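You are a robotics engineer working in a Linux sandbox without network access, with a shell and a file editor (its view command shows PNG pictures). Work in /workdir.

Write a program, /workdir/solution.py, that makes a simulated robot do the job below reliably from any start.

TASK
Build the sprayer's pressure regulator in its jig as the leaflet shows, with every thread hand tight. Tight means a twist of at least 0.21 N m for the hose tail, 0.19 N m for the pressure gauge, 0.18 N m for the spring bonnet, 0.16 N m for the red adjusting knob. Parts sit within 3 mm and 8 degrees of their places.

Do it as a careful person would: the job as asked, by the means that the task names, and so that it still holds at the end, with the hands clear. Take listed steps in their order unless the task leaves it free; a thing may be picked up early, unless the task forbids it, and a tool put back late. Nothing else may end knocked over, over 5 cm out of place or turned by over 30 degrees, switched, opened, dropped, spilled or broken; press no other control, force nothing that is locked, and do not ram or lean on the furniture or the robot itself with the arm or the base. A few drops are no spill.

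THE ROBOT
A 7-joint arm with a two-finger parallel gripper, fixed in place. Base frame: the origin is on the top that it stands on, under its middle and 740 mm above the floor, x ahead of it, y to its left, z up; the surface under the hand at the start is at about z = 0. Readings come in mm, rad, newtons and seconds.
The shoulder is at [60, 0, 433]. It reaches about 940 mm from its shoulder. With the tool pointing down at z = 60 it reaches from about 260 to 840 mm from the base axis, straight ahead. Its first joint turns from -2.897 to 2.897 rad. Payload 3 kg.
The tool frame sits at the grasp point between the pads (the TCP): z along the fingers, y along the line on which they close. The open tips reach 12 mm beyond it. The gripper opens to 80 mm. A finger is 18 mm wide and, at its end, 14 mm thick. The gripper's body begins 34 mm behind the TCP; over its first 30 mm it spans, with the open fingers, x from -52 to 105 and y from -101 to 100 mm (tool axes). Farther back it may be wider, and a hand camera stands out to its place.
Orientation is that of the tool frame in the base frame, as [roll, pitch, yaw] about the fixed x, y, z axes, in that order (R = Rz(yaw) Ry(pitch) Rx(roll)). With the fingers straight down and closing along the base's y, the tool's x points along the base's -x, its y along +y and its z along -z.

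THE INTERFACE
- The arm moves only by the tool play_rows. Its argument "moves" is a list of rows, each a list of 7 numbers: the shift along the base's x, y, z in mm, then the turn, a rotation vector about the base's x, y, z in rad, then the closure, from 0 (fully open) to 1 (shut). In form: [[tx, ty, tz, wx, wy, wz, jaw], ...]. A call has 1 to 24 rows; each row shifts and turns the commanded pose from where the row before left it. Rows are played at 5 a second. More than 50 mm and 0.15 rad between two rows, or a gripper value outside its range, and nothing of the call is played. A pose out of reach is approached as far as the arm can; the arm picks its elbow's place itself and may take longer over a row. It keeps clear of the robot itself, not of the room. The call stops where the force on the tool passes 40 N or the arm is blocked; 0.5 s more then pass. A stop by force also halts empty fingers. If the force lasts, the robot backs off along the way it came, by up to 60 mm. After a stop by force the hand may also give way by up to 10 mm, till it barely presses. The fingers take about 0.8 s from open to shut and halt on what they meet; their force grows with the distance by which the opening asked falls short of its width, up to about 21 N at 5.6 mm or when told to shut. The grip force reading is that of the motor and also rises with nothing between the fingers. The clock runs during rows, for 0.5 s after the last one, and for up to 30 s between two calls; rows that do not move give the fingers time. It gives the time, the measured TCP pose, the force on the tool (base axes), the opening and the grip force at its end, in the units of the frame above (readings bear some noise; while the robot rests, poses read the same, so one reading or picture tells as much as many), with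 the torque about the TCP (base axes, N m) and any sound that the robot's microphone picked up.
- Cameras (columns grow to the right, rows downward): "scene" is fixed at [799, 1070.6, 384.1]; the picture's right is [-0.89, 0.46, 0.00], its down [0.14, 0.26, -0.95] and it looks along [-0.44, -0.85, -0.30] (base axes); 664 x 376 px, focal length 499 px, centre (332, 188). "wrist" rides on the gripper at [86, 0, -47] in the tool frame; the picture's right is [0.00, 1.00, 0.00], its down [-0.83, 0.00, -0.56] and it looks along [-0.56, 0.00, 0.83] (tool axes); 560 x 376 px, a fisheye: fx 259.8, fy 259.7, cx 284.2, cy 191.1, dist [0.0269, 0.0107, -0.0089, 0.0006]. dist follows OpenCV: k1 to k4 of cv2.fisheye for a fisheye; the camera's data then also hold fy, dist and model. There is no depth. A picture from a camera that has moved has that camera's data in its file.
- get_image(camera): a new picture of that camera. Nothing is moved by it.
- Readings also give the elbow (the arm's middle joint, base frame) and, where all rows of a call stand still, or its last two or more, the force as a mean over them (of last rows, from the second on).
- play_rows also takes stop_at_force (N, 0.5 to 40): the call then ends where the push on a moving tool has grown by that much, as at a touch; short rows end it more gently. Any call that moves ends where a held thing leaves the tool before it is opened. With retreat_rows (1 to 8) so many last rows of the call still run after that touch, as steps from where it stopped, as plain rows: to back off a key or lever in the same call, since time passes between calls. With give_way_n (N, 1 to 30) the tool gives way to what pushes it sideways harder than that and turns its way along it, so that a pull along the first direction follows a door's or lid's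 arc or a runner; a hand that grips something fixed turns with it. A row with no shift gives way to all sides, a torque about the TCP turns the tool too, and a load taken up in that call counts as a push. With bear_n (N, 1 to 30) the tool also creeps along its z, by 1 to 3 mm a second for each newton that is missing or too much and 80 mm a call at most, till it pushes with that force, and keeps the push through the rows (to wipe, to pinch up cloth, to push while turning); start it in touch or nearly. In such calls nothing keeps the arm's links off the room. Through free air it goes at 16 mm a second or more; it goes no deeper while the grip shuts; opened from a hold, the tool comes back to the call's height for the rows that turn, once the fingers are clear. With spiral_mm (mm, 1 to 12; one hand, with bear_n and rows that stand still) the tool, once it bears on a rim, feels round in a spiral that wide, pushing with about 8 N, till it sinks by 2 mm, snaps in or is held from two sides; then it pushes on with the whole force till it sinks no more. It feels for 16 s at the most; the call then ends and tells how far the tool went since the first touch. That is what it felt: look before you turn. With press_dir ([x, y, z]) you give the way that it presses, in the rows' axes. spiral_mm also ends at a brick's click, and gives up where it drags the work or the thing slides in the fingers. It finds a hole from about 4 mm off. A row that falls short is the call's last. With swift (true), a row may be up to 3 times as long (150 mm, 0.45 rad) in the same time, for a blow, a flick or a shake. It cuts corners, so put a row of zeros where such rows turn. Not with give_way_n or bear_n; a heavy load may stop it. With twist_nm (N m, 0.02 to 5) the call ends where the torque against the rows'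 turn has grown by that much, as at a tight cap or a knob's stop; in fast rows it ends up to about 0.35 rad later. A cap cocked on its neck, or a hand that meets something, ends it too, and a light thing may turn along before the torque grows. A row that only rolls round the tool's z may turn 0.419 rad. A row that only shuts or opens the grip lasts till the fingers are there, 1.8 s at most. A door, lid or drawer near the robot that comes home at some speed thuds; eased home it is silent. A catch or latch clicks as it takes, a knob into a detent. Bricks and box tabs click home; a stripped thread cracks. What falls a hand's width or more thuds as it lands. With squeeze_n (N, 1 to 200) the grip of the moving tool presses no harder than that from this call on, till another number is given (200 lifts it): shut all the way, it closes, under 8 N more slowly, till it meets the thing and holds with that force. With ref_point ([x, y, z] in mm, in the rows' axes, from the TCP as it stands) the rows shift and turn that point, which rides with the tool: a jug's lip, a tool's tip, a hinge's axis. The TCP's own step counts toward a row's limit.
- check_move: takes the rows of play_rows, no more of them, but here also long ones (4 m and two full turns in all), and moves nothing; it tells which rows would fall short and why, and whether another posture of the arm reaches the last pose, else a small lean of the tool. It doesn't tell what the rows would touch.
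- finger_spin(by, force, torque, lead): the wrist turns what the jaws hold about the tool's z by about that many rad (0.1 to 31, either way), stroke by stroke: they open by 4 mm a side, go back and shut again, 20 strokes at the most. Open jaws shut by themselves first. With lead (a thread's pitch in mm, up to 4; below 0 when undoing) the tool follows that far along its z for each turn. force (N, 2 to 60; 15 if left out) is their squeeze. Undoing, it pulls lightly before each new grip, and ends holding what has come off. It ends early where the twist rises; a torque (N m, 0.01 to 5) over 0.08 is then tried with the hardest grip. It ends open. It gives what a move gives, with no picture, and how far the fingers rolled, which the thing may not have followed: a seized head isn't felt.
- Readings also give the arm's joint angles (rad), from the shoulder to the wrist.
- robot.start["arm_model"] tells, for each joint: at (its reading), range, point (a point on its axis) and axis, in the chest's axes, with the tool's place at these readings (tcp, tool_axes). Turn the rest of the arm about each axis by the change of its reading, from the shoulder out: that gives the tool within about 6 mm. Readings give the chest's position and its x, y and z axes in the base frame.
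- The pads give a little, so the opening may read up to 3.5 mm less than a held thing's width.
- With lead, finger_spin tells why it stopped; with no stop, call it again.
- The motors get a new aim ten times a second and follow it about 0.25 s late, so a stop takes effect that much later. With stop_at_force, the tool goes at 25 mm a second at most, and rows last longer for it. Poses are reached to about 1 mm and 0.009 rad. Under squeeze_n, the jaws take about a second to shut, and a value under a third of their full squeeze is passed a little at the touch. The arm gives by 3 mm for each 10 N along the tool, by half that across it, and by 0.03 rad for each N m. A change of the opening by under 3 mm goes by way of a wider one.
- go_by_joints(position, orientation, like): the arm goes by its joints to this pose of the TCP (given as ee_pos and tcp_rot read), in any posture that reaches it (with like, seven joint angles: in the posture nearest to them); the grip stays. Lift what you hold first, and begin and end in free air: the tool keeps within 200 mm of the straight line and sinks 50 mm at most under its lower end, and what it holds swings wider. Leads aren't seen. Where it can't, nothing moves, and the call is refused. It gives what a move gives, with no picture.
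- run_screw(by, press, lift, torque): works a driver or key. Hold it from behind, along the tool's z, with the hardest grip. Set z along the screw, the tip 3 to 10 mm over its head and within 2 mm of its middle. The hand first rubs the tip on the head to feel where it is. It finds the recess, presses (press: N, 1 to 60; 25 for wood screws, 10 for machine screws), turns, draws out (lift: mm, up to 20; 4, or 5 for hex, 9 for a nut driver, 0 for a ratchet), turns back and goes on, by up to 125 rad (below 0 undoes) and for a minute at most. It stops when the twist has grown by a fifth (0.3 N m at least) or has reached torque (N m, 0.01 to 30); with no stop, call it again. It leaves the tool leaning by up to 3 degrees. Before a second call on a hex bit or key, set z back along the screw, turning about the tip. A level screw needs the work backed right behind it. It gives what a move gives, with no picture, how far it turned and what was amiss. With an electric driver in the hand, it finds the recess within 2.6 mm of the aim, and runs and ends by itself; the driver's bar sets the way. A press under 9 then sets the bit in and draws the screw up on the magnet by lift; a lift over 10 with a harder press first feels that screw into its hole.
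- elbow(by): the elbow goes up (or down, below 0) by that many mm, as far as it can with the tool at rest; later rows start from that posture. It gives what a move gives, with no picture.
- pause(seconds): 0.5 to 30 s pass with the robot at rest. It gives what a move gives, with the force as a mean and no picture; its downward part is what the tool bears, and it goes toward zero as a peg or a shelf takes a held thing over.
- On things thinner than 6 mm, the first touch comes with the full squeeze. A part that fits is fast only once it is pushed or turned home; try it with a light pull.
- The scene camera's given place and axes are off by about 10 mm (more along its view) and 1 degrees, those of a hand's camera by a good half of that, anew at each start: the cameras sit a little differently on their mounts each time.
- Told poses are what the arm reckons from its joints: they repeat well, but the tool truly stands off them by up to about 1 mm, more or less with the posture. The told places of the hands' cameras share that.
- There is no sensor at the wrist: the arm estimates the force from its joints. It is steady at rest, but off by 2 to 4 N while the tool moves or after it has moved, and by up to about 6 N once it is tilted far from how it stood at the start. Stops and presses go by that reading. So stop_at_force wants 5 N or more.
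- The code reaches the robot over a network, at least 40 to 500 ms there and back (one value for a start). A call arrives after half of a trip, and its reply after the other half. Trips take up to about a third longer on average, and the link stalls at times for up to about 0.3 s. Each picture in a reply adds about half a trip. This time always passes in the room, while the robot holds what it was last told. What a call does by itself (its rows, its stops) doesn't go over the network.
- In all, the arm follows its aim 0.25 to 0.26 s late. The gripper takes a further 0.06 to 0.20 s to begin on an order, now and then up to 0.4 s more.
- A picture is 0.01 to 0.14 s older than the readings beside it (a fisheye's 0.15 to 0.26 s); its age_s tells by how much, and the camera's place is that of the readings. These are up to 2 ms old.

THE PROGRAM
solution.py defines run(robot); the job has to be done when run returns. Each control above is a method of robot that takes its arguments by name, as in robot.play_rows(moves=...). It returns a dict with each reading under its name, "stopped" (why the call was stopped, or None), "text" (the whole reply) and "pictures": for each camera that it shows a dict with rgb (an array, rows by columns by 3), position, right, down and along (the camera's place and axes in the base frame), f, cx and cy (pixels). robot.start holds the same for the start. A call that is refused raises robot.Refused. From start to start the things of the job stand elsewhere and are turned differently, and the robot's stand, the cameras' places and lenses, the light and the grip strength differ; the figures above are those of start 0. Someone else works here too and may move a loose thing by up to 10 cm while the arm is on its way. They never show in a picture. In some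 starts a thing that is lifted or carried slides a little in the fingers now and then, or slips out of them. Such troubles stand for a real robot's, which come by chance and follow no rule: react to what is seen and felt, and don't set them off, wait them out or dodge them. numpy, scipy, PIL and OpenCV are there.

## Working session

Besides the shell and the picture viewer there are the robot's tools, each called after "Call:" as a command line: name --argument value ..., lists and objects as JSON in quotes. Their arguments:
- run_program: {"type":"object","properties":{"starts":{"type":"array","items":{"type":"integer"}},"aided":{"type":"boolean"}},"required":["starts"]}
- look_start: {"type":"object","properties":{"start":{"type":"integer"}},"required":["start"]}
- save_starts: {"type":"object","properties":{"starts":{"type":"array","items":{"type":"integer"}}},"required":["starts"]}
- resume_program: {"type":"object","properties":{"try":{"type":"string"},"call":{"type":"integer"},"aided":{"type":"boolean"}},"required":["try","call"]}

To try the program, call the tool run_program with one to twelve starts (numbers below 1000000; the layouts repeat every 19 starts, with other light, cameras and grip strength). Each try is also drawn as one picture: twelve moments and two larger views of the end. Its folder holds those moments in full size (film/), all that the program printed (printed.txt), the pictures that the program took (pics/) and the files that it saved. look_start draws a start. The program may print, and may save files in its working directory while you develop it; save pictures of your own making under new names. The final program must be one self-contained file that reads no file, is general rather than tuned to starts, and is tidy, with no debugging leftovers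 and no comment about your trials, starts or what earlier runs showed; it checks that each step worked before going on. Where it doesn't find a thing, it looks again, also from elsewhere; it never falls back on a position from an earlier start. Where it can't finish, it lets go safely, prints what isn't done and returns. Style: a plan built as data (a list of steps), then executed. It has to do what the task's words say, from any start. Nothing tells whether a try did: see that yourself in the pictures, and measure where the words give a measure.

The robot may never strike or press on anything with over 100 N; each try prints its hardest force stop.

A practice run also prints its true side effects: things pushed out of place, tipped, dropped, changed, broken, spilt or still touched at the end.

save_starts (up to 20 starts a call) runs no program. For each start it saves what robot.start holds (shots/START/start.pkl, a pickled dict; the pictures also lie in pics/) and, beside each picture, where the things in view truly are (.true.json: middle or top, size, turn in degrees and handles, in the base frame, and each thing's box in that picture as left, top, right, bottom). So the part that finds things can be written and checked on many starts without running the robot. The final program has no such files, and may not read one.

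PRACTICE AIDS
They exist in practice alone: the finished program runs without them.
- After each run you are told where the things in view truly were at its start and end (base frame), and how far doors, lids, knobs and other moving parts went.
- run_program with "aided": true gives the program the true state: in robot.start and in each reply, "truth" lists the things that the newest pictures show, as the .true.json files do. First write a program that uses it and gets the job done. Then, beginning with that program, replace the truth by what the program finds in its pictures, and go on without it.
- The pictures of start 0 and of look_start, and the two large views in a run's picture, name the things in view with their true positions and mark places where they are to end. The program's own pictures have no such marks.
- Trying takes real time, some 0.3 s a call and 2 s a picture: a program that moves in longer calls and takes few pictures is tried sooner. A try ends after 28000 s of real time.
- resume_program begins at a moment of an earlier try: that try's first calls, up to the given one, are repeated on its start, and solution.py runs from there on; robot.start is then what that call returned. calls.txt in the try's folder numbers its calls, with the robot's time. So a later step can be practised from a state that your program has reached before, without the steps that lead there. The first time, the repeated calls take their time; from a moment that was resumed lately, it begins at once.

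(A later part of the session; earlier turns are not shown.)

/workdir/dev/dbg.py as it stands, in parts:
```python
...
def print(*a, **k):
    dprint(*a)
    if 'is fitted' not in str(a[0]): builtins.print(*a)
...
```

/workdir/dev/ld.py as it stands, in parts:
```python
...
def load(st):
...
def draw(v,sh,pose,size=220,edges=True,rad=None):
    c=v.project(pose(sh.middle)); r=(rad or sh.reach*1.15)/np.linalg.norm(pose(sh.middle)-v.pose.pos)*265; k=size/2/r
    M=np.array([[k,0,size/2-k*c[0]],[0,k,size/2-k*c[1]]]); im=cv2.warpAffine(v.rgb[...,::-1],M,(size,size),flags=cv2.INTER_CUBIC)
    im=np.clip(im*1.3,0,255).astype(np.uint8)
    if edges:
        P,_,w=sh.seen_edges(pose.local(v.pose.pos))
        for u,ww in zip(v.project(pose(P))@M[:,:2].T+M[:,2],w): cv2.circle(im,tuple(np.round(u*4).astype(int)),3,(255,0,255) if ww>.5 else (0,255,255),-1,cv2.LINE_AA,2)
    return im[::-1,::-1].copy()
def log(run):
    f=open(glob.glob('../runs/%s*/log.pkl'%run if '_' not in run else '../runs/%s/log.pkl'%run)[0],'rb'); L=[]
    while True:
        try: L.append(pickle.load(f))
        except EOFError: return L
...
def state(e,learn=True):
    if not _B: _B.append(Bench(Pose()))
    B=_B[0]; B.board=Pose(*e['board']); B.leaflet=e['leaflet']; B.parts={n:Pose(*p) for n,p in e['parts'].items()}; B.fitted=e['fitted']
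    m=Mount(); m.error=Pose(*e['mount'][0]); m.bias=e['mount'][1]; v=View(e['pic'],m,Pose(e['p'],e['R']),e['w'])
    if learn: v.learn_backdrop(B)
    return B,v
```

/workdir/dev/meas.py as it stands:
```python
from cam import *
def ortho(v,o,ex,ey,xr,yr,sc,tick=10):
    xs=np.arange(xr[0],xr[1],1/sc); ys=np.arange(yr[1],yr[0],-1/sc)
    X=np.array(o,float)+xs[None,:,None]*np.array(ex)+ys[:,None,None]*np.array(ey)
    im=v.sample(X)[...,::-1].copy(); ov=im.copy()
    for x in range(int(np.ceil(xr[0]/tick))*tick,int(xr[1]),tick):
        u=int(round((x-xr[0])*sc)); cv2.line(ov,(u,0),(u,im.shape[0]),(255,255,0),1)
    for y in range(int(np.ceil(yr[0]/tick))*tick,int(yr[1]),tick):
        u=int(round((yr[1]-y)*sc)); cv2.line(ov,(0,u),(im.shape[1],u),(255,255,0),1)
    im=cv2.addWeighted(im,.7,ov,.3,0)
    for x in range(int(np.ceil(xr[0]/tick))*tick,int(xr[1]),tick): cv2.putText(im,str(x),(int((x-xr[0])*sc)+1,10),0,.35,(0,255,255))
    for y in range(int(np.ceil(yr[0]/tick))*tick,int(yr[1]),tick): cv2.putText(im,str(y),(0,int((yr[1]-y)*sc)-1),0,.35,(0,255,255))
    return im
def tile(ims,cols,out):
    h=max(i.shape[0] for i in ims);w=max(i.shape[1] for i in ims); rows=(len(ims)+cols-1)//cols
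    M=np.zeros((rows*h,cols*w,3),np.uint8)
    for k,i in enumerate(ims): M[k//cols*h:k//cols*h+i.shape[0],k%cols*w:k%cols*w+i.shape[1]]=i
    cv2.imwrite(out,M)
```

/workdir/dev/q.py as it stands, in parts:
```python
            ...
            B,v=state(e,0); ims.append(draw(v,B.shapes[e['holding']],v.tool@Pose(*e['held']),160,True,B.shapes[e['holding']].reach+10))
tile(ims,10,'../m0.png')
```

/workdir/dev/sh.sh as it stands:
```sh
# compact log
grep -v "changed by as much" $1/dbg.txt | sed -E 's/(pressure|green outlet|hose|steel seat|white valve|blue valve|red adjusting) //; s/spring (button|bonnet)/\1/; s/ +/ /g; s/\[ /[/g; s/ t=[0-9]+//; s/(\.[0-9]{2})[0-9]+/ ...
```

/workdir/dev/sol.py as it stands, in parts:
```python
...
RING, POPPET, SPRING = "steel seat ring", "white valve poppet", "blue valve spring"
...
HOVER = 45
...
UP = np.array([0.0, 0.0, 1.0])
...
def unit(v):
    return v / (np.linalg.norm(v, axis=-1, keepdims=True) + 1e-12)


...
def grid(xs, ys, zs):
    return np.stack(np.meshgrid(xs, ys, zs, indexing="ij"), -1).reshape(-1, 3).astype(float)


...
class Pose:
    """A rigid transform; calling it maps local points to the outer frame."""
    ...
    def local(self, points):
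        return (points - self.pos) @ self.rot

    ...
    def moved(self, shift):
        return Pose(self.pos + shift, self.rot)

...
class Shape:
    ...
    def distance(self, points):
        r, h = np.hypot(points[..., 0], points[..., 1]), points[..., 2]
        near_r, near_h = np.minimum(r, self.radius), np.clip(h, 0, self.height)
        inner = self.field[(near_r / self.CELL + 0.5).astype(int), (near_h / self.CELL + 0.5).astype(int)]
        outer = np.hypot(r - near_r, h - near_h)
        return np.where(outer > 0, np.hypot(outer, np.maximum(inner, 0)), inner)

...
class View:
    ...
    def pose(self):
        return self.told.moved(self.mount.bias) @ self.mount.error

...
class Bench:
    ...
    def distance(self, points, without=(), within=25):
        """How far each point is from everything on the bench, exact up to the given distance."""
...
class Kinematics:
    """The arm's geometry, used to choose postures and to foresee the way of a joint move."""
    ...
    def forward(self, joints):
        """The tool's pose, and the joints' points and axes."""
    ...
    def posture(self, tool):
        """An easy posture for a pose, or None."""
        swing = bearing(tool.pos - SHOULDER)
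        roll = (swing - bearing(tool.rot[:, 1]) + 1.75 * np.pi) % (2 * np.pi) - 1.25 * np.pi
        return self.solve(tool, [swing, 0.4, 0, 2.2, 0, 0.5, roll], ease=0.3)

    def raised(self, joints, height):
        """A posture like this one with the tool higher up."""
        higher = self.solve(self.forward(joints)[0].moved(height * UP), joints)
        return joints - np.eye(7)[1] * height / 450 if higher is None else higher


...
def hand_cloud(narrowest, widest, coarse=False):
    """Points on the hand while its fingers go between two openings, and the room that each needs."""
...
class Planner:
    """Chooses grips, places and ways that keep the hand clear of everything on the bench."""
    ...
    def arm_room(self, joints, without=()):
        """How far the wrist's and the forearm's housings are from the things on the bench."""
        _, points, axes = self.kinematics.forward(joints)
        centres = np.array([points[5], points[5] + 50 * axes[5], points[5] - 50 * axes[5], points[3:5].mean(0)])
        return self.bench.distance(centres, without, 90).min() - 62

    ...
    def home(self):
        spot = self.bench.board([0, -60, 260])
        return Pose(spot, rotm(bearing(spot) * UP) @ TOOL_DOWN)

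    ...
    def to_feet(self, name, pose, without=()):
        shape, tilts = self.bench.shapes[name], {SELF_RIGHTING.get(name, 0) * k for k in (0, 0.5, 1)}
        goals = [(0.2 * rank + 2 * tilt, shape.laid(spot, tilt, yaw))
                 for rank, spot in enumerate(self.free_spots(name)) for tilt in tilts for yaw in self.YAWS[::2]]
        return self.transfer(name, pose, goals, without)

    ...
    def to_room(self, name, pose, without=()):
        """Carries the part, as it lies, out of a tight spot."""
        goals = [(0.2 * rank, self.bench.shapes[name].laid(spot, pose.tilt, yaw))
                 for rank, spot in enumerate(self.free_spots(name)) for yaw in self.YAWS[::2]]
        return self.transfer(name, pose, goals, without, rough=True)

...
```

Call:
run_program --starts '[59,61,66,71]' --aided true

```text
start 59: the program ran to its end; ended at 1137 s after 649 calls; force stops 0; side effects: none; picture: runs/011_start59/film.png
truly, at the start (base frame, mm): steel seat ring middle [247.0, 498.0, 20.0], turned -69.0 degrees; white valve poppet middle [274.0, 439.0, 15.0], turned 176.0 degrees; blue valve spring middle [277.0, 583.0, 29.0], turned 87.0 degrees; spring button middle [124.0, 314.0, 22.0], turned -102.0 degrees; green outlet strainer middle [202.0, 393.0, 26.0], turned -144.0 degrees; hose tail middle [153.0, 647.0, 38.0], turned -7.0 degrees; pressure gauge middle [283.0, 730.0, 34.0], turned -50.0 degrees; spring bonnet middle [346.0, 683.0, 47.0], turned 169.0 degrees; red adjusting knob middle [253.0, 800.0, 33.0], turned -107.0 degrees; regulator leaflet middle [-101.0, 679.0, 133.0], turned 46.0 degrees
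truly, at the end (base frame, mm): white valve poppet middle [163.0, 544.0, 64.0], turned 177.0 degrees; blue valve spring middle [164.0, 544.0, 80.0], turned 78.0 degrees; spring button middle [164.0, 544.0, 96.0], turned 163.0 degrees; green outlet strainer middle [119.0, 500.0, 54.0], turned 2.0 degrees; hose tail middle [153.0, 647.0, 38.0], turned -7.0 degrees; pressure gauge middle [283.0, 730.0, 34.0], turned -50.0 degrees; spring bonnet middle [346.0, 683.0, 47.0], turned 169.0 degrees; red adjusting knob middle [253.0, 800.0, 33.0], turned -107.0 degrees; regulator body middle [155.0, 553.0, 39.0], turned 45.0 degrees; regulator board middle [155.0, 552.0, 16.0], turned 45.0 degrees; regulator leaflet middle [-101.0, 679.0, 133.0], turned 46.0 degrees
Trying again, as there is no clear way for the arm.
END fitted 5 real 1018 cpu 224 sim 1137 pics 139

start 61: the program ran to its end; ended at 1168 s after 629 calls; force stops 0; side effects: none; picture: runs/011_start61/film.png
truly, at the start (base frame, mm): steel seat ring middle [165.0, 679.0, 20.0], turned -103.0 degrees; white valve poppet middle [374.0, 681.0, 29.0], turned 148.0 degrees; blue valve spring middle [416.0, 597.0, 29.0], turned 57.0 degrees; spring button middle [164.0, 631.0, 22.0], turned 61.0 degrees; green outlet strainer middle [418.0, 450.0, 26.0], turned -18.0 degrees; hose tail middle [212.0, 547.0, 38.0], turned 9.0 degrees; pressure gauge middle [278.0, 211.0, 34.0], turned -126.0 degrees; spring bonnet middle [345.0, 321.0, 47.0], turned 156.0 degrees; red adjusting knob middle [416.0, 536.0, 33.0], turned -8.0 degrees; regulator body middle [281.0, 500.0, 39.0], turned -90.0 degrees; regulator board middle [280.0, 500.0, 16.0], turned -90.0 degrees; regulator leaflet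 middle [560.0, 500.0, 133.0], turned -90.0 degrees
truly, at the end (base frame, mm): white valve poppet middle [270.0, 500.0, 64.0], turned 137.0 degrees; blue valve spring middle [270.0, 500.0, 80.0], turned 92.0 degrees; spring button middle [270.0, 500.0, 96.0], turned -178.0 degrees; green outlet strainer middle [270.0, 562.0, 54.0], turned -71.0 degrees; hose tail middle [212.0, 547.0, 38.0], turned 9.0 degrees; pressure gauge middle [278.0, 211.0, 34.0], turned -126.0 degrees; spring bonnet middle [345.0, 321.0, 47.0], turned 156.0 degrees; red adjusting knob middle [416.0, 536.0, 33.0], turned -8.0 degrees; regulator body middle [281.0, 500.0, 39.0], turned -90.0 degrees; regulator board middle [280.0, 500.0, 16.0], turned -90.0 degrees; regulator leaflet middle [560.0, 500.0, 133.0], turned -90.0 degrees
END fitted 5 real 1002 cpu 241 sim 1167 pics 138

start 66: the program ran to its end; ended at 122 s after 49 calls; force stops 0; side effects: none; picture: runs/011_start66/film.png
truly, at the start (base frame, mm): steel seat ring middle [526.0, -154.0, 20.0], turned -86.0 degrees; white valve poppet middle [431.0, -160.0, 29.0], turned -126.0 degrees; blue valve spring middle [308.0, -202.0, 29.0], turned -90.0 degrees; spring button middle [262.0, -279.0, 22.0], turned 100.0 degrees; green outlet strainer middle [226.0, -237.0, 26.0], turned 88.0 degrees; hose tail middle [359.0, -32.0, 38.0], turned -178.0 degrees; pressure gauge middle [311.0, -380.0, 20.0], turned -3.0 degrees; spring bonnet middle [437.0, -368.0, 47.0], turned -176.0 degrees; red adjusting knob middle [543.0, -337.0, 33.0], turned 171.0 degrees; regulator leaflet middle [572.0, 1.0, 133.0], turned -42.0 degrees
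truly, at the end (base frame, mm): steel seat ring middle [443.0, -112.0, 20.0], turned -98.0 degrees; white valve poppet middle [431.0, -160.0, 29.0], turned -126.0 degrees; blue valve spring middle [308.0, -202.0, 29.0], turned -90.0 degrees; spring button middle [262.0, -279.0, 22.0], turned 100.0 degrees; green outlet strainer middle [226.0, -237.0, 26.0], turned 88.0 degrees; hose tail middle [359.0, -32.0, 38.0], turned -178.0 degrees; pressure gauge middle [311.0, -380.0, 20.0], turned -3.0 degrees; spring bonnet middle [437.0, -368.0, 47.0], turned -176.0 degrees; red adjusting knob middle [543.0, -337.0, 33.0], turned 171.0 degrees; regulator body middle [411.0, -225.0, 39.0], turned -45.0 degrees; regulator board middle [410.0, -226.0, 16.0], turned -45.0 degrees; regulator leaflet middle [572.0, 1.0, 133.0], turned -42.0 degrees
Traceback (most recent call last):
  File "solution.py", line 1540, in run
    try: _run(spy)
         ~~~~^^^^^
  File "solution.py", line 1548, in _run
    job.locate(RING); t = job.planner.to_side(RING, flip(b.parts[RING])); job.carry_out(t)
                                                                          ~~~~~~~~~~~~~^^^
  File "solution.py", line 1407, in carry_out
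    self.pick(transfer)
    ~~~~~~~~~^^^^^^^^^^
  File "solution.py", line 1372, in pick
    start = self.last_look(transfer)
  File "solution.py", line 1509, in g
    t0 = time.time(); r = f(self, *a, **k); m = after(self, r, *a)
                          ~^^^^^^^^^^^^^^^
  File "solution.py", line 1359, in last_look
    raise Trouble(f"the {name} is no longer where it was")
<run_path>.Trouble: the steel seat ring is no longer where it was

END fitted 0 real 179 cpu 67 sim 121 pics 15

start 71: the program ran to its end; ended at 206 s after 94 calls; force stops 0; side effects: reg seat is still touched; picture: runs/011_start71/film.png
truly, at the start (base frame, mm): steel seat ring middle [315.0, 211.0, 20.0], turned 51.0 degrees; white valve poppet middle [516.0, 514.0, 15.0], turned 115.0 degrees; blue valve spring middle [360.0, 343.0, 15.0], turned 24.0 degrees; spring button middle [505.0, 329.0, 22.0], turned -142.0 degrees; green outlet strainer middle [559.0, 370.0, 26.0], turned 125.0 degrees; hose tail middle [568.0, 481.0, 38.0], turned -74.0 degrees; pressure gauge middle [644.0, 212.0, 34.0], turned -79.0 degrees; spring bonnet middle [480.0, 408.0, 47.0], turned 22.0 degrees; red adjusting knob middle [308.0, 279.0, 19.0], turned 38.0 degrees; regulator leaflet middle [692.0, 41.0, 133.0], turned -136.0 degrees; regulator body middle [482.0, 225.0, 39.0], turned -135.0 degrees; regulator board middle [481.0, 226.0, 16.0], turned -135.0 degrees
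truly, at the end (base frame, mm): steel seat ring middle [348.0, -32.0, 69.0], turned -179.0 degrees; white valve poppet middle [516.0, 514.0, 15.0], turned 115.0 degrees; blue valve spring middle [360.0, 343.0, 15.0], turned 24.0 degrees; spring button middle [505.0, 329.0, 22.0], turned -142.0 degrees; green outlet strainer middle [559.0, 370.0, 26.0], turned 125.0 degrees; hose tail middle [568.0, 481.0, 38.0], turned -74.0 degrees; pressure gauge middle [644.0, 212.0, 34.0], turned -79.0 degrees; spring bonnet middle [480.0, 408.0, 47.0], turned 22.0 degrees; red adjusting knob middle [308.0, 279.0, 19.0], turned 38.0 degrees; regulator body middle [482.0, 225.0, 39.0], turned -135.0 degrees; regulator board middle [481.0, 226.0, 16.0], turned -135.0 degrees; regulator leaflet middle [692.0, 41.0, 133.0], turned -136.0 degrees
Traceback (most recent call last):
  File "solution.py", line 1540, in run
    try: _run(spy)
         ~~~~^^^^^
  File "solution.py", line 1551, in _run
    job.carry_out(job.planner.to_feet(RING, b.parts[RING])); job.locate(RING); job.look_round(b.centre(RING), 35)
    ~~~~~~~~~~~~~^^^^^^^^^^^^^^^^^^^^^^^^^^^^^^^^^^^^^^^^^^
  File "solution.py", line 1408, in carry_out
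    self.travel(goal.moved(HOVER * UP + 8 * UP * (transfer.part == BONNET)) @ self.held.inverse())
    ~~~~~~~~~~~^^^^^^^^^^^^^^^^^^^^^^^^^^^^^^^^^^^^^^^^^^^^^^^^^^^^^^^^^^^^^^^^^^^^^^^^^^^^^^^^^^^
  File "solution.py", line 1187, in travel
    raise Trouble("there is no clear way for the arm")
<run_path>.Trouble: there is no clear way for the arm

END fitted 0 real 251 cpu 88 sim 205 pics 23
```

```bash
cd /workdir/runs; sh ../dev/sh.sh 011_start59 | cut -c1-130; echo; sh ../dev/sh.sh 011_start71 | head -12 | cut -c1-130
```

```text
 #1 go_by_joints [67.3, 369.8, 200.3] F [-1.7, 0.9, 0.9] w 80.0 POSTURE off 0.17
#33 v11 measure_board 0.58 [154.9 551.36 -0.06]
#33 v11 survey done [123s]
#42 v14 identify ring 0.68 at [27.1 -103.1 19.6] tilt 0 (err [0. -0.3 -0.5] T 0)
#46 v15 last_look 1.05 rolled 0.0
#57 v16 hand w 18.8 at [-160.2 90.3 70.6] tilt 112 (err [-0.2 -0.2 -0.5] T 68)
 #70 go_by_joints [-23.8, 494.2, 94.5] F [-1.4, -0.2, 0.8] w 80.0 POSTURE off 0.13
#72 v19 identify ring 0.75 at [-163.7 85.4 23.5] tilt 86 (err [-0.2 -0.1 -0.6] T 90)
#81 v22 identify ring 0.73 at [-163.2 86.1 23.2] tilt 94 (err [-0.4 0.7 -0.8] T 90)
flipped belief
#84 v23 last_look 0.75 rolled 0.0
#97 v24 hand w 18.6 at [-280.2 10. 69.2] tilt 34 (err [0.8 -0.8 0.1] T 141)
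#110 v27 identify ring 0.74 at [-278.2 16.4 19.6] tilt 0 (err [-0.3 0.1 -0.4] T 180)
#129 v33 identify ring 0.75 at [-278.2 16.5 19.8] tilt 0 (err [-0.3 0.1 -0.3] T 180)
#132 v34 last_look 0.78 rolled 0.0
#144 v35 hand w 18.6 at [-159.6 89.8 70.5] tilt 112 (err [-0.4 -0.2 0.4] T 112)
#162 v38 identify ring 0.72 at [-164.3 86.6 23.8] tilt 94 (err [-0.5 0.3 -0.3] T 90)
#171 v41 identify ring 0.72 at [-164.3 86.6 23.7] tilt 95 (err [-0.5 0.3 -0.4] T 90)
flipped belief
#174 v42 last_look 0.72 rolled 0.0
#187 v43 hand w 18.6 at [-279.8 10.3 68.7] tilt 35 (err [-0.1 -1.4 0.6] T 39)
#203 v46 identify ring 0.76 at [-278.1 16.1 19.6] tilt 0 (err [0. -0. -0.5] T 0)
#223 v52 identify poppet 0.88 at [4.1 -163. 14.8] tilt 0 (err [-0.8 0.1 -0.2] T 0)
#226 v53 last_look 0.97 rolled 0.0
#238 v54 hand w 8.4 at [-159.9 89.8 71.4] tilt 63 (err [-0.6 -0.3 0.4] T 63)
#253 v57 identify poppet 1.00 at [-170.9 92.3 25.9] tilt 45 (err [-0.1 -0.4 -0.2] T 45)
#262 v60 identify poppet 1.01 at [-170.9 92.3 25.8] tilt 45 (err [-0.2 -0.3 -0.3] T 45)
#271 v63 identify spring 0.96 at [108.3 -64.1 28.5] tilt 0 (err [-0.3 -0.3 -0.5] T 0)
#275 v64 last_look 1.01 rolled 0.0
#286 v65 hand w 16.8 at [59.6 -109.9 73.5] tilt 63 (err [-1.2 -0.1 -0.5] T 63)
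#304 v68 identify spring 0.88 at [60.9 -113.7 22.3] tilt 88 (err [-0.6 0.1 -0.8] T 90)
#313 v71 identify spring 0.89 at [60.8 -113.6 21.9] tilt 89 (err [-0.7 0.1 -1.1] T 90)
#322 v74 identify strainer 0.89 at [-79.1 -144.9 24.9] tilt 0 (err [-0.4 0.1 -1.1] T 0)
#325 v75 last_look 0.97 rolled 0.0
#334 v76 hand w 16.5 at [-119.6 -90.1 69. ] tilt 63 (err [-0.8 0.1 0.9] T 63)
 #350 go_by_joints [129.8, 397.7, 93.5] F [-0.3, 0.6, -0.6] w 79.8 POSTURE off 0.17
#352 v79 identify strainer 0.79 at [-119.2 -91.4 21.3] tilt 79 (err [-0.6 0.4 -0.7] T 79)
 #353 go_by_joints [131.9, 396.6, 91.0] F [-2.2, 0.9, -0.4] w 79.8 POSTURE off 0.15
#361 v82 identify strainer 0.80 at [-119.2 -91.3 21.1] tilt 79 (err [-0.7 0.5 -1. ] T 79)
#370 v85 identify button 0.76 at [-190. -145.7 21.9] tilt 0 (err [-0.2 -0. -0.2] T 0)
#373 v86 last_look 0.80 rolled 0.0
#387 v87 hand w 17.4 at [-140.2 89.8 67.8] tilt 63 (err [-0.7 -0.4 -0.2] T 63)
#402 v90 identify button 0.91 at [-141.5 90.9 21.8] tilt 51 (err [-0.4 -0.5 -0.3] T 51)
#411 v93 identify button 0.92 at [-141.3 91.1 21.4] tilt 51 (err [-0.4 -0.3 -0.7] T 51)
#420 v96 identify strainer 0.80 at [-119.2 -91.3 21.2] tilt 79 (err [-0.7 0.5 -0.8] T 79)
#420 v96 plan strainer tilt 79>0 lean -16>63 w 18/30 tcp [-6. 0. 27.] to [-62. -10. 48.]
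#423 v97 last_look 0.77 rolled 0.0
#434 v98 hand w 16.5 at [-62.2 -9.5 104.9] tilt 0 (err [-0.3 0.7 -0.2] T 0)
#439 v98 insert foot [-61.9 -9.6 46.2]
#453 v101 inspect strainer 0.80 41.6 (want 42) at [-62.3 -10.2 53.1] tilt 0 (err [-0.9 0.1 -0.9] T 0) [12s]
#462 v104 identify ring 0.74 at [-278.1 16.2 19.7] tilt 0 (err [-0. -0. -0.4] T 0)
#462 v104 plan ring tilt 0>0 lean 0>0 w 20/32 tcp [0. 0. 18.] to [0. -10. 60.]
 #463 go_by_joints [-53.6, 366.1, 76.9] F [-1.3, 0.5, -0.2] w 79.8 POSTURE off 0.15
#465 v105 last_look 0.61 rolled 0.0
#478 v106 hand w 18.8 at [-0.2 -10.3 111.2] tilt 0 (err [0. -0.1 0.1] T 0)
#482 v106 insert foot [0.4 -9.9 58.6]
#494 v109 inspect ring 0.49 43.1 (want 44) at [-0.1 -9.8 49.1] tilt 2 (err [-0.2 -0.6 -1. ] T 0)
#500 v111 identify poppet 0.87 at [-313.9 136.6 24.9] tilt 42 (err [-0.6 -0.3 -1.2] T 43)
#500 v111 plan poppet* tilt 42>42 lean -0>-0 w 25/33 ROUGH tcp [-2. -1. 17.] to [-287. 77. 16.]
Trying again, as there is no clear way for the arm.
#506 v113 identify poppet 0.86 at [-313.9 136.8 25.3] tilt 42 (err [-0.7 -0.1 -0.8] T 43)
#506 v113 plan poppet* tilt 42>42 lean 0>0 w 25/33 ROUGH tcp [-2. 0. 17.] to [-287. 77. 16.]
#510 v114 last_look 0.83 rolled 0.0
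#520 v115 hand w 23.5 at [-280. 70.1 72.3] tilt 42 (err [0.5 -0.3 -0.8] T 42)
#535 v118 identify poppet 0.96 at [-280.3 70.1 25.6] tilt 46 (err [-0.8 -0.5 -0.4] T 46)
#535 v118 plan poppet tilt 46>0 lean 12>-34 w 10/22 tcp [0. 0. 32.] to [-0. -10. 49.]
#538 v119 last_look 0.84 rolled 0.0
#549 v120 hand w 8.4 at [-0.2 -9.8 108.6] tilt 0 (err [-0.4 0.3 -0.5] T 0)
#552 v120 insert foot [0.3 -9.8 49.1]
#564 v123 inspect poppet 0.79 49.2 (want 49) at [0.2 -10. 64.2] tilt 1 (err [0.1 0.4 0.1] T 0) [12s]
#573 v126 identify spring 0.88 at [61.2 -113.8 21.2] tilt 89 (err [-0.4 0.3 -1.8] T 90)
#573 v126 plan spring tilt 89>0 lean 4>87 w 18/30 tcp [-7. 0. 25.] to [0. -10. 65.]
#576 v127 last_look 0.77 rolled 0.0
#592 v128 hand w 16.8 at [0.2 -10.3 124.6] tilt 0 (err [-1.6 1.2 -0.4] T 179)
#593 v128 insert foot [0.6 -9.2 65.6]
#608 v131 inspect spring 0.81 64.6 (want 65) at [0.3 -11.5 79.2] tilt 1 (err [-0.8 -0.6 -0.8] T 180) [15s]
#617 v134 identify button 0.92 at [-141.4 91. 21.6] tilt 51 (err [-0.4 -0.4 -0.5] T 51)
#617 v134 plan button tilt 51>0 lean 8>-43 w 19/31 tcp [0. 0. 20.] to [0. -12. 91.]
#620 v135 last_look 0.78 rolled 0.0
#632 v136 hand w 17.4 at [0.2 -11.4 143.7] tilt 0 (err [0.1 -0.5 -0.3] T 1)
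#636 v136 insert foot [0.7 -11.4 88.1]
#649 v139 inspect button 0.70 87.3 (want 88) at [0.4 -10.9 95.3] tilt 1 (err [-1.1 -0.1 -0.7] T 0) [14s]
END fitted 5 real 1018 cpu 224 sim 1137 pics 139

#33 v11 measure_board 0.56 [481.6 226.65 1.03]
#33 v11 survey done
 tail at [-242.8 -120.2 38.1] tilt 0 (err [-0.3 2.6 1.1] T 0)
 poppet at [-228.8 -181.1 15.1] tilt 0 (err [-1.4 2.5 1.1] T 0) [126s]
#42 v14 identify ring 0.73 at [127.7 -107.4 19.6] tilt 0 (err [0.4 0.9 0.7] T 0)
#46 v15 last_look 0.95 rolled 0.0
#55 v16 hand w 18.4 at [280.5 89.7 70.3] tilt 112 (err [-0.7 1.5 -0.7] T 69)
#72 v19 identify ring 0.65 at [276. 89.8 23.6] tilt 85 (err [0.5 -0.4 0.7] T 90)
#81 v22 identify ring 0.67 at [276.1 89.6 23.7] tilt 84 (err [0.3 -0.2 0.8] T 90)
flipped belief
 #82 go_by_joints [350.7, -41.3, 75.3] F [0.7, -0.1, -0.1] w 79.6 POSTURE off 0.27
#84 v23 last_look 0.69 rolled 0.0
```

```bash
cd /workdir/runs; sh ../dev/sh.sh 011_start61 | grep -v last_look| cut -c1-130
```

```text
#33 v11 measure_board 0.57 [279.99 500.15 0.4 ]
#33 v11 survey done [121s]
#42 v14 identify ring 0.70 at [-179. -115.2 19.7] tilt 0 (err [-0.2 0.2 0.1] T 0)
#58 v16 hand w 18.9 at [160. -109.9 70.1] tilt 112 (err [0.1 0.2 0.5] T 68)
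 #72 go_by_joints [165.0, 335.7, 94.6] F [0.3, -0.1, 0.0] w 79.5 POSTURE off 0.36
#74 v19 identify ring 0.59 at [160.2 -115.1 23.9] tilt 87 (err [-0.1 -0. 0.3] T 90)
 #75 go_by_joints [160.3, 334.4, 93.5] F [0.3, 1.4, -0.4] w 79.5 POSTURE off 0.36
#83 v22 identify ring 0.57 at [160.4 -116.4 24.3] tilt 100 (err [-1.5 -0.2 0.7] T 90)
 #84 go_by_joints [169.9, 340.3, 75.5] F [1.1, 0.3, 0.6] w 79.5 POSTURE off 0.13
#97 v24 hand w 18.9 SLID [-0.8 -0.3 2.5 -0. 3.5 -0. ] at [99.9 -108.8 67.2] tilt 31 (err [-0.8 0.3 -2.4] T 155)
 #109 go_by_joints [165.5, 394.5, 92.1] F [-0.5, 1.1, -0.6] w 79.5 POSTURE off 0.14
#111 v27 identify ring 0.67 at [101.1 -112.6 19.5] tilt 0 (err [-0.7 0.1 -0.1] T 180)
 #112 go_by_joints [165.4, 396.4, 54.8] F [0.7, 0.9, 0.5] w 79.5 POSTURE off 0.17
#129 v33 identify ring 0.69 at [101. -112.5 19.5] tilt 0 (err [-0.6 0.2 -0.1] T 180)
#141 v35 hand w 18.9 at [180.1 -70.2 70.3] tilt 112 (err [-0.3 0.1 -0.3] T 112)
 #149 go_by_joints [204.9, 315.2, 94.9] F [0.9, 0.4, -0.7] w 79.9 POSTURE off 0.22
#157 v38 identify ring 0.62 at [185.6 -66.4 23.9] tilt 88 (err [0.5 -0.4 0.3] T 90)
#166 v41 identify ring 0.57 at [185.3 -67.5 24.6] tilt 78 (err [-0.6 -0.1 1. ] T 90)
 #168 go_by_joints [206.6, 317.8, 77.6] F [-1.1, 0.6, -0.3] w 79.9 POSTURE off 0.15
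#178 v43 hand w 18.5 at [139.8 -110.3 67. ] tilt 17 (err [-0.3 0.4 2.4] T 30)
 #192 go_by_joints [165.4, 355.9, 95.0] F [0.2, 0.1, -0.5] w 79.9 POSTURE off 0.13
#194 v46 identify ring 0.67 at [139.9 -111.8 19.6] tilt 0 (err [0.2 0.3 0. ] T 0)
 #195 go_by_joints [166.1, 357.7, 55.3] F [-0.3, -0.3, 1.2] w 79.9 POSTURE off 0.13
#215 v52 identify poppet 1.00 at [-181. 93.7 29. ] tilt 0 (err [-0.2 0.1 0.4] T 0)
#231 v54 hand w 8.5 at [39.9 -109.8 70.8] tilt 63 (err [0.2 0.3 0.2] T 63)
 #247 go_by_joints [166.6, 455.7, 95.8] F [-0.2, 0.3, 1.4] w 79.9 POSTURE off 0.12
#249 v57 identify poppet 0.73 at [39.3 -119.2 22.9] tilt 110 (err [-0.2 -0.1 0.3] T 110)
#258 v60 identify poppet 0.75 at [39.2 -119. 22.7] tilt 110 (err [-0.1 -0. 0.1] T 110)
#270 v63 identify spring 0.91 at [-97. 135.6 28.6] tilt 0 (err [-0.4 0.1 0. ] T 0)
#282 v65 hand w 17.4 at [160.3 -29.8 72.9] tilt 63 (err [0.1 -0.2 0.3] T 63)
#300 v68 identify spring 0.95 at [155.9 -30.8 22.3] tilt 92 (err [0.1 0.3 -0.3] T 90)
#309 v71 identify spring 0.94 at [155.9 -30.8 22.3] tilt 91 (err [0.1 0.3 -0.3] T 90)
#319 v74 identify strainer 0.90 at [49.9 138. 25.5] tilt 0 (err [-0. 0.2 -0.1] T 0)
#332 v76 hand w 16.6 at [-160. 89.9 69. ] tilt 63 (err [-0.1 0.1 0.4] T 63)
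#347 v79 identify strainer 0.83 at [-158.3 89.4 21.7] tilt 79 (err [-0.6 0.5 0.1] T 79)
#356 v82 identify strainer 0.83 at [-158.4 89.2 21.6] tilt 79 (err [-0.7 0.5 -0. ] T 79)
#365 v85 identify button 0.82 at [-131. -116.2 21.8] tilt 0 (err [-0.1 0.2 0.2] T 0)
#376 v87 hand w 17.4 at [-160.4 -110.2 68. ] tilt 63 (err [-0.1 -0.4 0.4] T 63)
#393 v90 identify button 0.89 at [-158.7 -111.5 21.6] tilt 53 (err [-0.5 -0.1 -0. ] T 52)
#402 v93 identify button 0.90 at [-158.9 -111.6 21.3] tilt 53 (err [-0.6 0. -0.3] T 52)
#411 v96 identify strainer 0.84 at [-158.3 89.2 21.7] tilt 79 (err [-0.7 0.4 0.1] T 79)
#411 v96 plan strainer tilt 79>0 lean -16>63 w 18/30 tcp [-6. 0. 27.] to [-62. -10. 48.]
#428 v98 hand w 16.6 at [-62.2 -9.9 104.6] tilt 0 (err [0.1 0.4 -0. ] T 1)
#430 v98 insert foot [-62.1 -10.6 45.2]
#443 v101 inspect strainer 0.78 41.7 (want 42) at [-61.7 -10. 53.2] tilt 0 (err [-0. -0.1 -0.4] T 0)
#452 v104 identify ring 0.71 at [140. -111.6 19.7] tilt 0 (err [0.3 0.2 0.1] T 0)
#452 v104 plan ring tilt 0>0 lean 0>0 w 20/32 tcp [0. 0. 18.] to [0. -10. 60.]
#468 v106 hand w 18.5 at [0.5 -10.2 111.2] tilt 0 (err [-0.2 -0.3 0.6] T 0)
#472 v106 insert foot [0.4 -9.9 57.6]
#484 v109 inspect ring 0.44 43.4 (want 44) at [0.2 -10.1 49.4] tilt 1 (err [-0.2 -0.1 -0.2] T 0)
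#493 v112 identify poppet 0.75 at [39.2 -119. 22.8] tilt 110 (err [-0.1 0. 0.2] T 110)
#493 v112 plan poppet* tilt 110>90 lean 4>-17 w 20/32 tcp [-7. 0. 14.] to [107. -97. 24.] [10s]
#508 v114 hand w 18.1 at [100.2 -110.3 69. ] tilt 90 (err [-0.4 0. -0.6] T 89)
#523 v117 identify poppet 0.95 at [99.9 -110.2 23.4] tilt 90 (err [-0.3 0.3 0.8] T 90)
#523 v117 plan poppet tilt 90>0 lean -16>74 w 10/22 tcp [-7. 0. 30.] to [0. -10. 53.]
#539 v119 hand w 8.1 at [0.3 -10.4 112.7] tilt 0 (err [-0.4 -0.1 0.1] T 0)
#543 v119 insert foot [-0.3 -9.7 54.5]
#555 v122 inspect poppet 0.81 48.9 (want 49) at [0.3 -10.1 63.9] tilt 1 (err [-0.2 -0.2 0.3] T 0) [14s]
#564 v125 identify spring 0.96 at [155.9 -30.9 22.2] tilt 92 (err [0. 0.3 -0.4] T 90)
#564 v125 plan spring tilt 92>0 lean -4>88 w 18/30 tcp [-7. 0. 25.] to [0. -10. 69.]
#579 v127 hand w 17.0 at [0.2 -10.3 128.8] tilt 0 (err [-0.3 -0.1 0.2] T 2)
#581 v127 insert foot [0.3 -10.3 66.6]
#593 v130 inspect spring 0.77 64.3 (want 65) at [0.2 -9.8 79. ] tilt 1 (err [0.2 -0.1 -0.6] T 0)
#602 v133 identify button 0.89 at [-158.7 -111.5 21.4] tilt 53 (err [-0.4 -0.1 -0.2] T 52)
#602 v133 plan button tilt 53>0 lean 16>-37 w 19/31 tcp [0. 0. 22.] to [0. -10. 91.]
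#615 v135 hand w 17.4 at [0.3 -10.1 143.7] tilt 0 (err [-0.1 -0.2 0.1] T 1)
#616 v135 insert foot [0. -9.8 88.1]
#629 v138 inspect button 0.73 87.9 (want 88) at [0.1 -10.1 95.9] tilt 0 (err [-0.1 0. 0.3] T 0) [12s]
END fitted 5 real 1002 cpu 241 sim 1167 pics 138
```

```bash
cd /workdir/dev; cat > t10.py <<'E'
from ld import *
ims=[]
for run in ('011_start59','011_start61'):
    L=log(run)
    for a,b in ((24,30),(43,49),(16,22)):
        p=Pose(*L[b]['parts'][RING])
        for e in L[a:b]:
            B,v=state(e,0); sh=B.shapes[RING]; im=draw(v,sh,p,200,False); im=(im/1.3).astype(np.uint8); e=unit(v.pose.pos-p.pos)@p.axis; cv2.putText(im,'v%d %.2f'%(a,e),(3,15),0,.5,(0,0,255)); ims.append(im)
cv2.imwrite('../m0.png',np.vstack([np.hstack(ims[i:i+6]) for i in range(0,len(ims),6)]))
E
sed -i 's/im=np.clip(im\*1.3,0,255)/im=np.clip(im*1.0,0,255)/' ld.py; sed -i 's/im=(im\/1.3).astype(np.uint8); //' t10.py; python t10.py
```

```text
(no output)
```

View /workdir/m0.png

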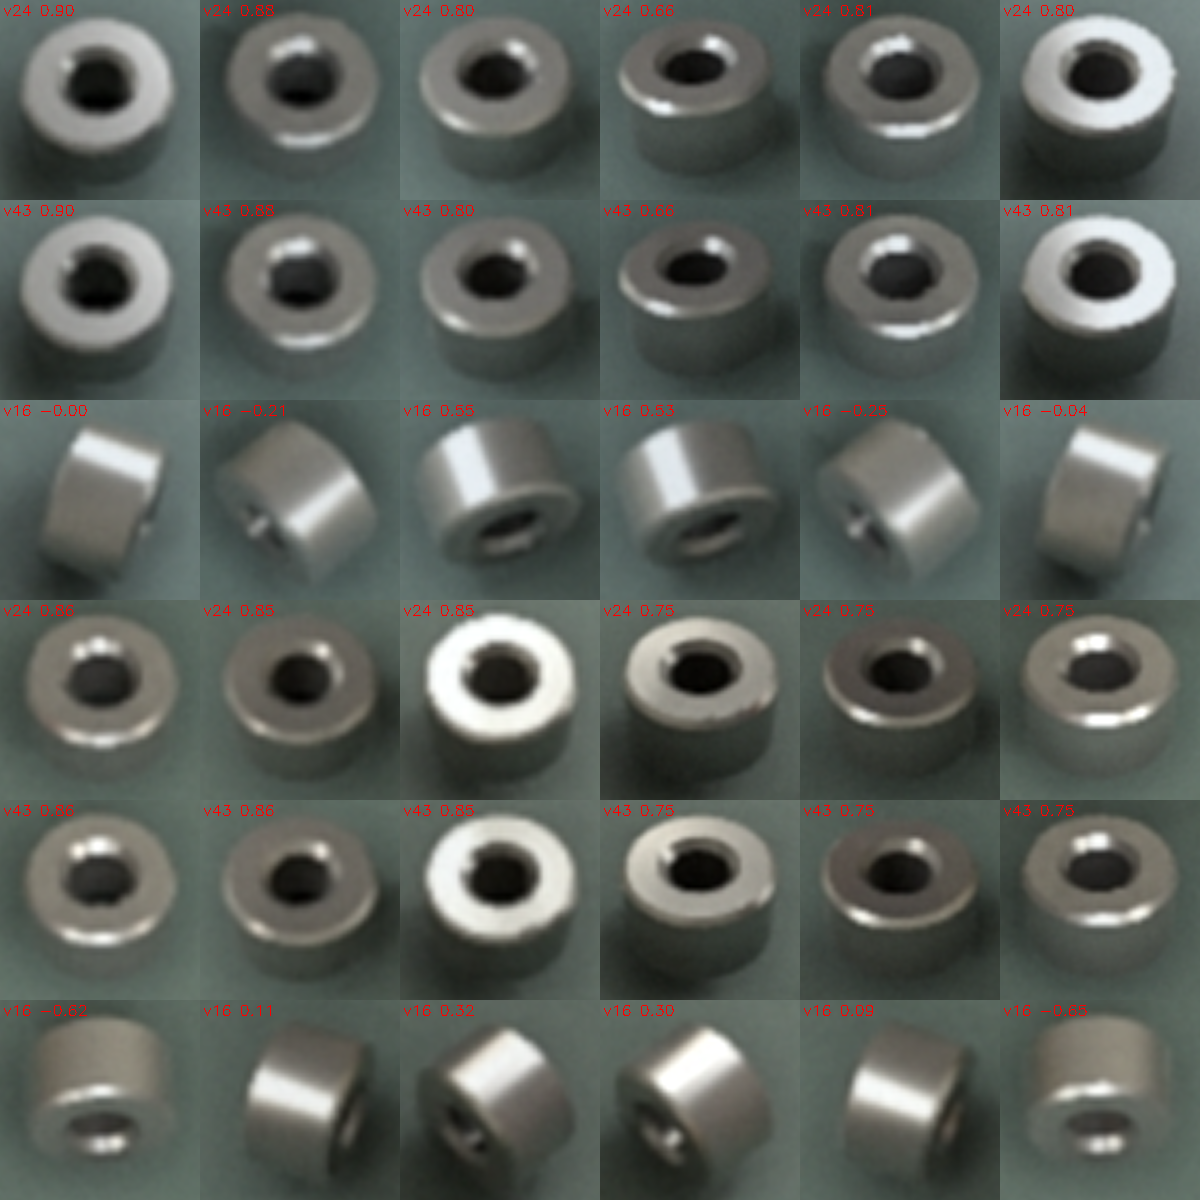

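```bash
cd /workdir/dev; cat > t11.py <<'E'
from ld import *
K=Kinematics(pickle.load(open(glob.glob('../shots/*/start.pkl')[0],'rb')))
print(K.low,K.high)
L=log('011_start71'); B,v=state(L[-1],0); P=Planner(B,K); t=P.to_feet(RING,B.parts[RING])
for p in (t.start,t.goal):
    tool=(p@t.grip.tool).moved(HOVER*UP); print(tool.pos,tool.axis,tool.rot[:,0],K.posture(tool),B.board.local(tool.pos))
    print([K.posture(tool.moved(d)) is not None for d in grid((-1,1),(-1,1),(-1,1))])
print(L[-1]['q'])
cloud=hand_cloud(19,19)[0]; a=L[-1]['q']; b=K.posture(tool)
def prof(a,b):
    print([ (round(B.distance(K.forward(j)[0](cloud),[RING]).min()),round(P.arm_room(j))) for j in np.linspace(a,b,12)])
prof(a,b); h=K.posture(P.home()); print(h)
for H in (70,190): prof(a,K.raised(a,H)); prof(K.raised(b,H),b); prof(K.raised(a,H),K.raised(b,H))
L=log('011_start59'); e=L[110]; B,v=state(L[111],0); P=Planner(B,K); t=P.to_room(POPPET,B.parts[POPPET]); tool=(t.start@t.grip.tool).moved(HOVER*UP); print(tool.pos,tool.axis,tool.rot[:,0],K.posture(tool),e['q'])
cloud=hand_cloud(80,80)[0]; a=e['q']; b=K.posture(tool); prof(a,b)
for H in (70,190): prof(a,K.raised(a,H)); prof(K.raised(b,H),b); prof(K.raised(a,H),K.raised(b,H))
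E
python t11.py
```

```text
[-2.86 -1.73 -2.86  0.1  -2.86 -0.58 -3.65] [2.86 1.73 2.86 3.04 2.86 3.12 2.08]
[350.38 -38.54  78.14] [-0.    0.53 -0.85] [-0.01  0.85  0.53] [-0.4   0.44  0.13  2.69  1.24  0.51  0.05] [280.53  94.06  77.1 ]
[True, True, True, True, True, True, True, True]
[302.83 152.23  79.48] [ 0.25 -0.43 -0.87] [-0.43  0.75 -0.49] [ 1.81  0.72 -0.65  2.84  0.47  0.05  1.79] [178.86 -74.22  78.44]
[True, True, True, True, True, True, True, True]
[-0.68  0.52  0.2   2.85 -0.63 -0.14 -1.46]
[(25, 123), (39, 133), (19, 146), (11, 162), (6, 179), (3, 190), (0, 185), (1, 39), (4, 40), (15, 42), (37, 43), (40, 43)]
[0.62 0.05 0.   2.51 0.   0.58 0.07]
[(25, 123), (29, 127), (32, 131), (36, 135), (39, 138), (42, 142), (45, 147), (48, 68), (51, 68), (54, 68), (57, 68), (60, 67)]
[(125, 46), (76, 46), (73, 46), (69, 46), (66, 46), (62, 46), (59, 46), (55, 46), (51, 46), (48, 45), (44, 45), (40, 43)]
[(60, 67), (81, 176), (86, 188), (69, 201), (52, 216), (18, 229), (7, 27), (9, 24), (14, 27), (25, 32), (98, 38), (125, 46)]
[(25, 123), (21, 122), (17, 122), (14, 123), (11, 124), (10, 125), (9, 127), (9, 129), (9, 132), (10, 135), (12, 138), (15, 142)]
[(130, 274), (67, 265), (58, 256), (48, 247), (41, 238), (37, 229), (35, 221), (35, 54), (35, 51), (37, 48), (39, 46), (40, 43)]
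[(15, 142), (38, 152), (51, 166), (72, 185), (100, 208), (128, 233), (145, 261), (139, 283), (135, 90), (132, 85), (130, 275), (130, 274)]
[-163.07  425.34   72.81] [-0.  0. -1.] [ 0.71 -0.71 -0.  ] [ 2.05  0.61 -0.    2.37 -0.    0.16 -0.3 ] [1.96 0.45 0.07 2.4  0.19 0.34 1.09]
[(18, 3), (14, 3), (10, 2), (9, 2), (10, 2), (12, 2), (16, 2), (22, 1), (29, 1), (35, 1), (34, 1), (33, 0)]
[(18, 3), (21, 2), (24, 1), (27, 0), (30, -1), (33, -2), (36, -3), (39, -3), (43, -4), (46, -4), (49, -5), (53, -5)]
[(68, -13), (64, -12), (61, -11), (58, -10), (54, -8), (51, -7), (48, -6), (45, -5), (42, -3), (39, -2), (36, -1), (33, 0)]
[(53, -5), (48, -6), (45, -7), (44, -7), (44, -8), (47, -9), (51, -9), (57, -10), (64, -11), (70, -11), (68, -12), (68, -13)]
[(18, 3), (24, 1), (30, 0), (36, -2), (44, -3), (52, -4), (60, -5), (69, -5), (79, -3), (90, -1), (100, 2), (112, 5)]
[(127, -8), (116, -12), (105, -15), (95, -16), (85, -16), (76, -14), (67, -12), (59, -10), (52, -7), (45, -4), (39, -2), (33, 0)]
[(112, 5), (107, 4), (104, 3), (103, 2), (103, 0), (106, -1), (110, -2), (115, -3), (122, -5), (129, -6), (127, -7), (127, -8)]
```

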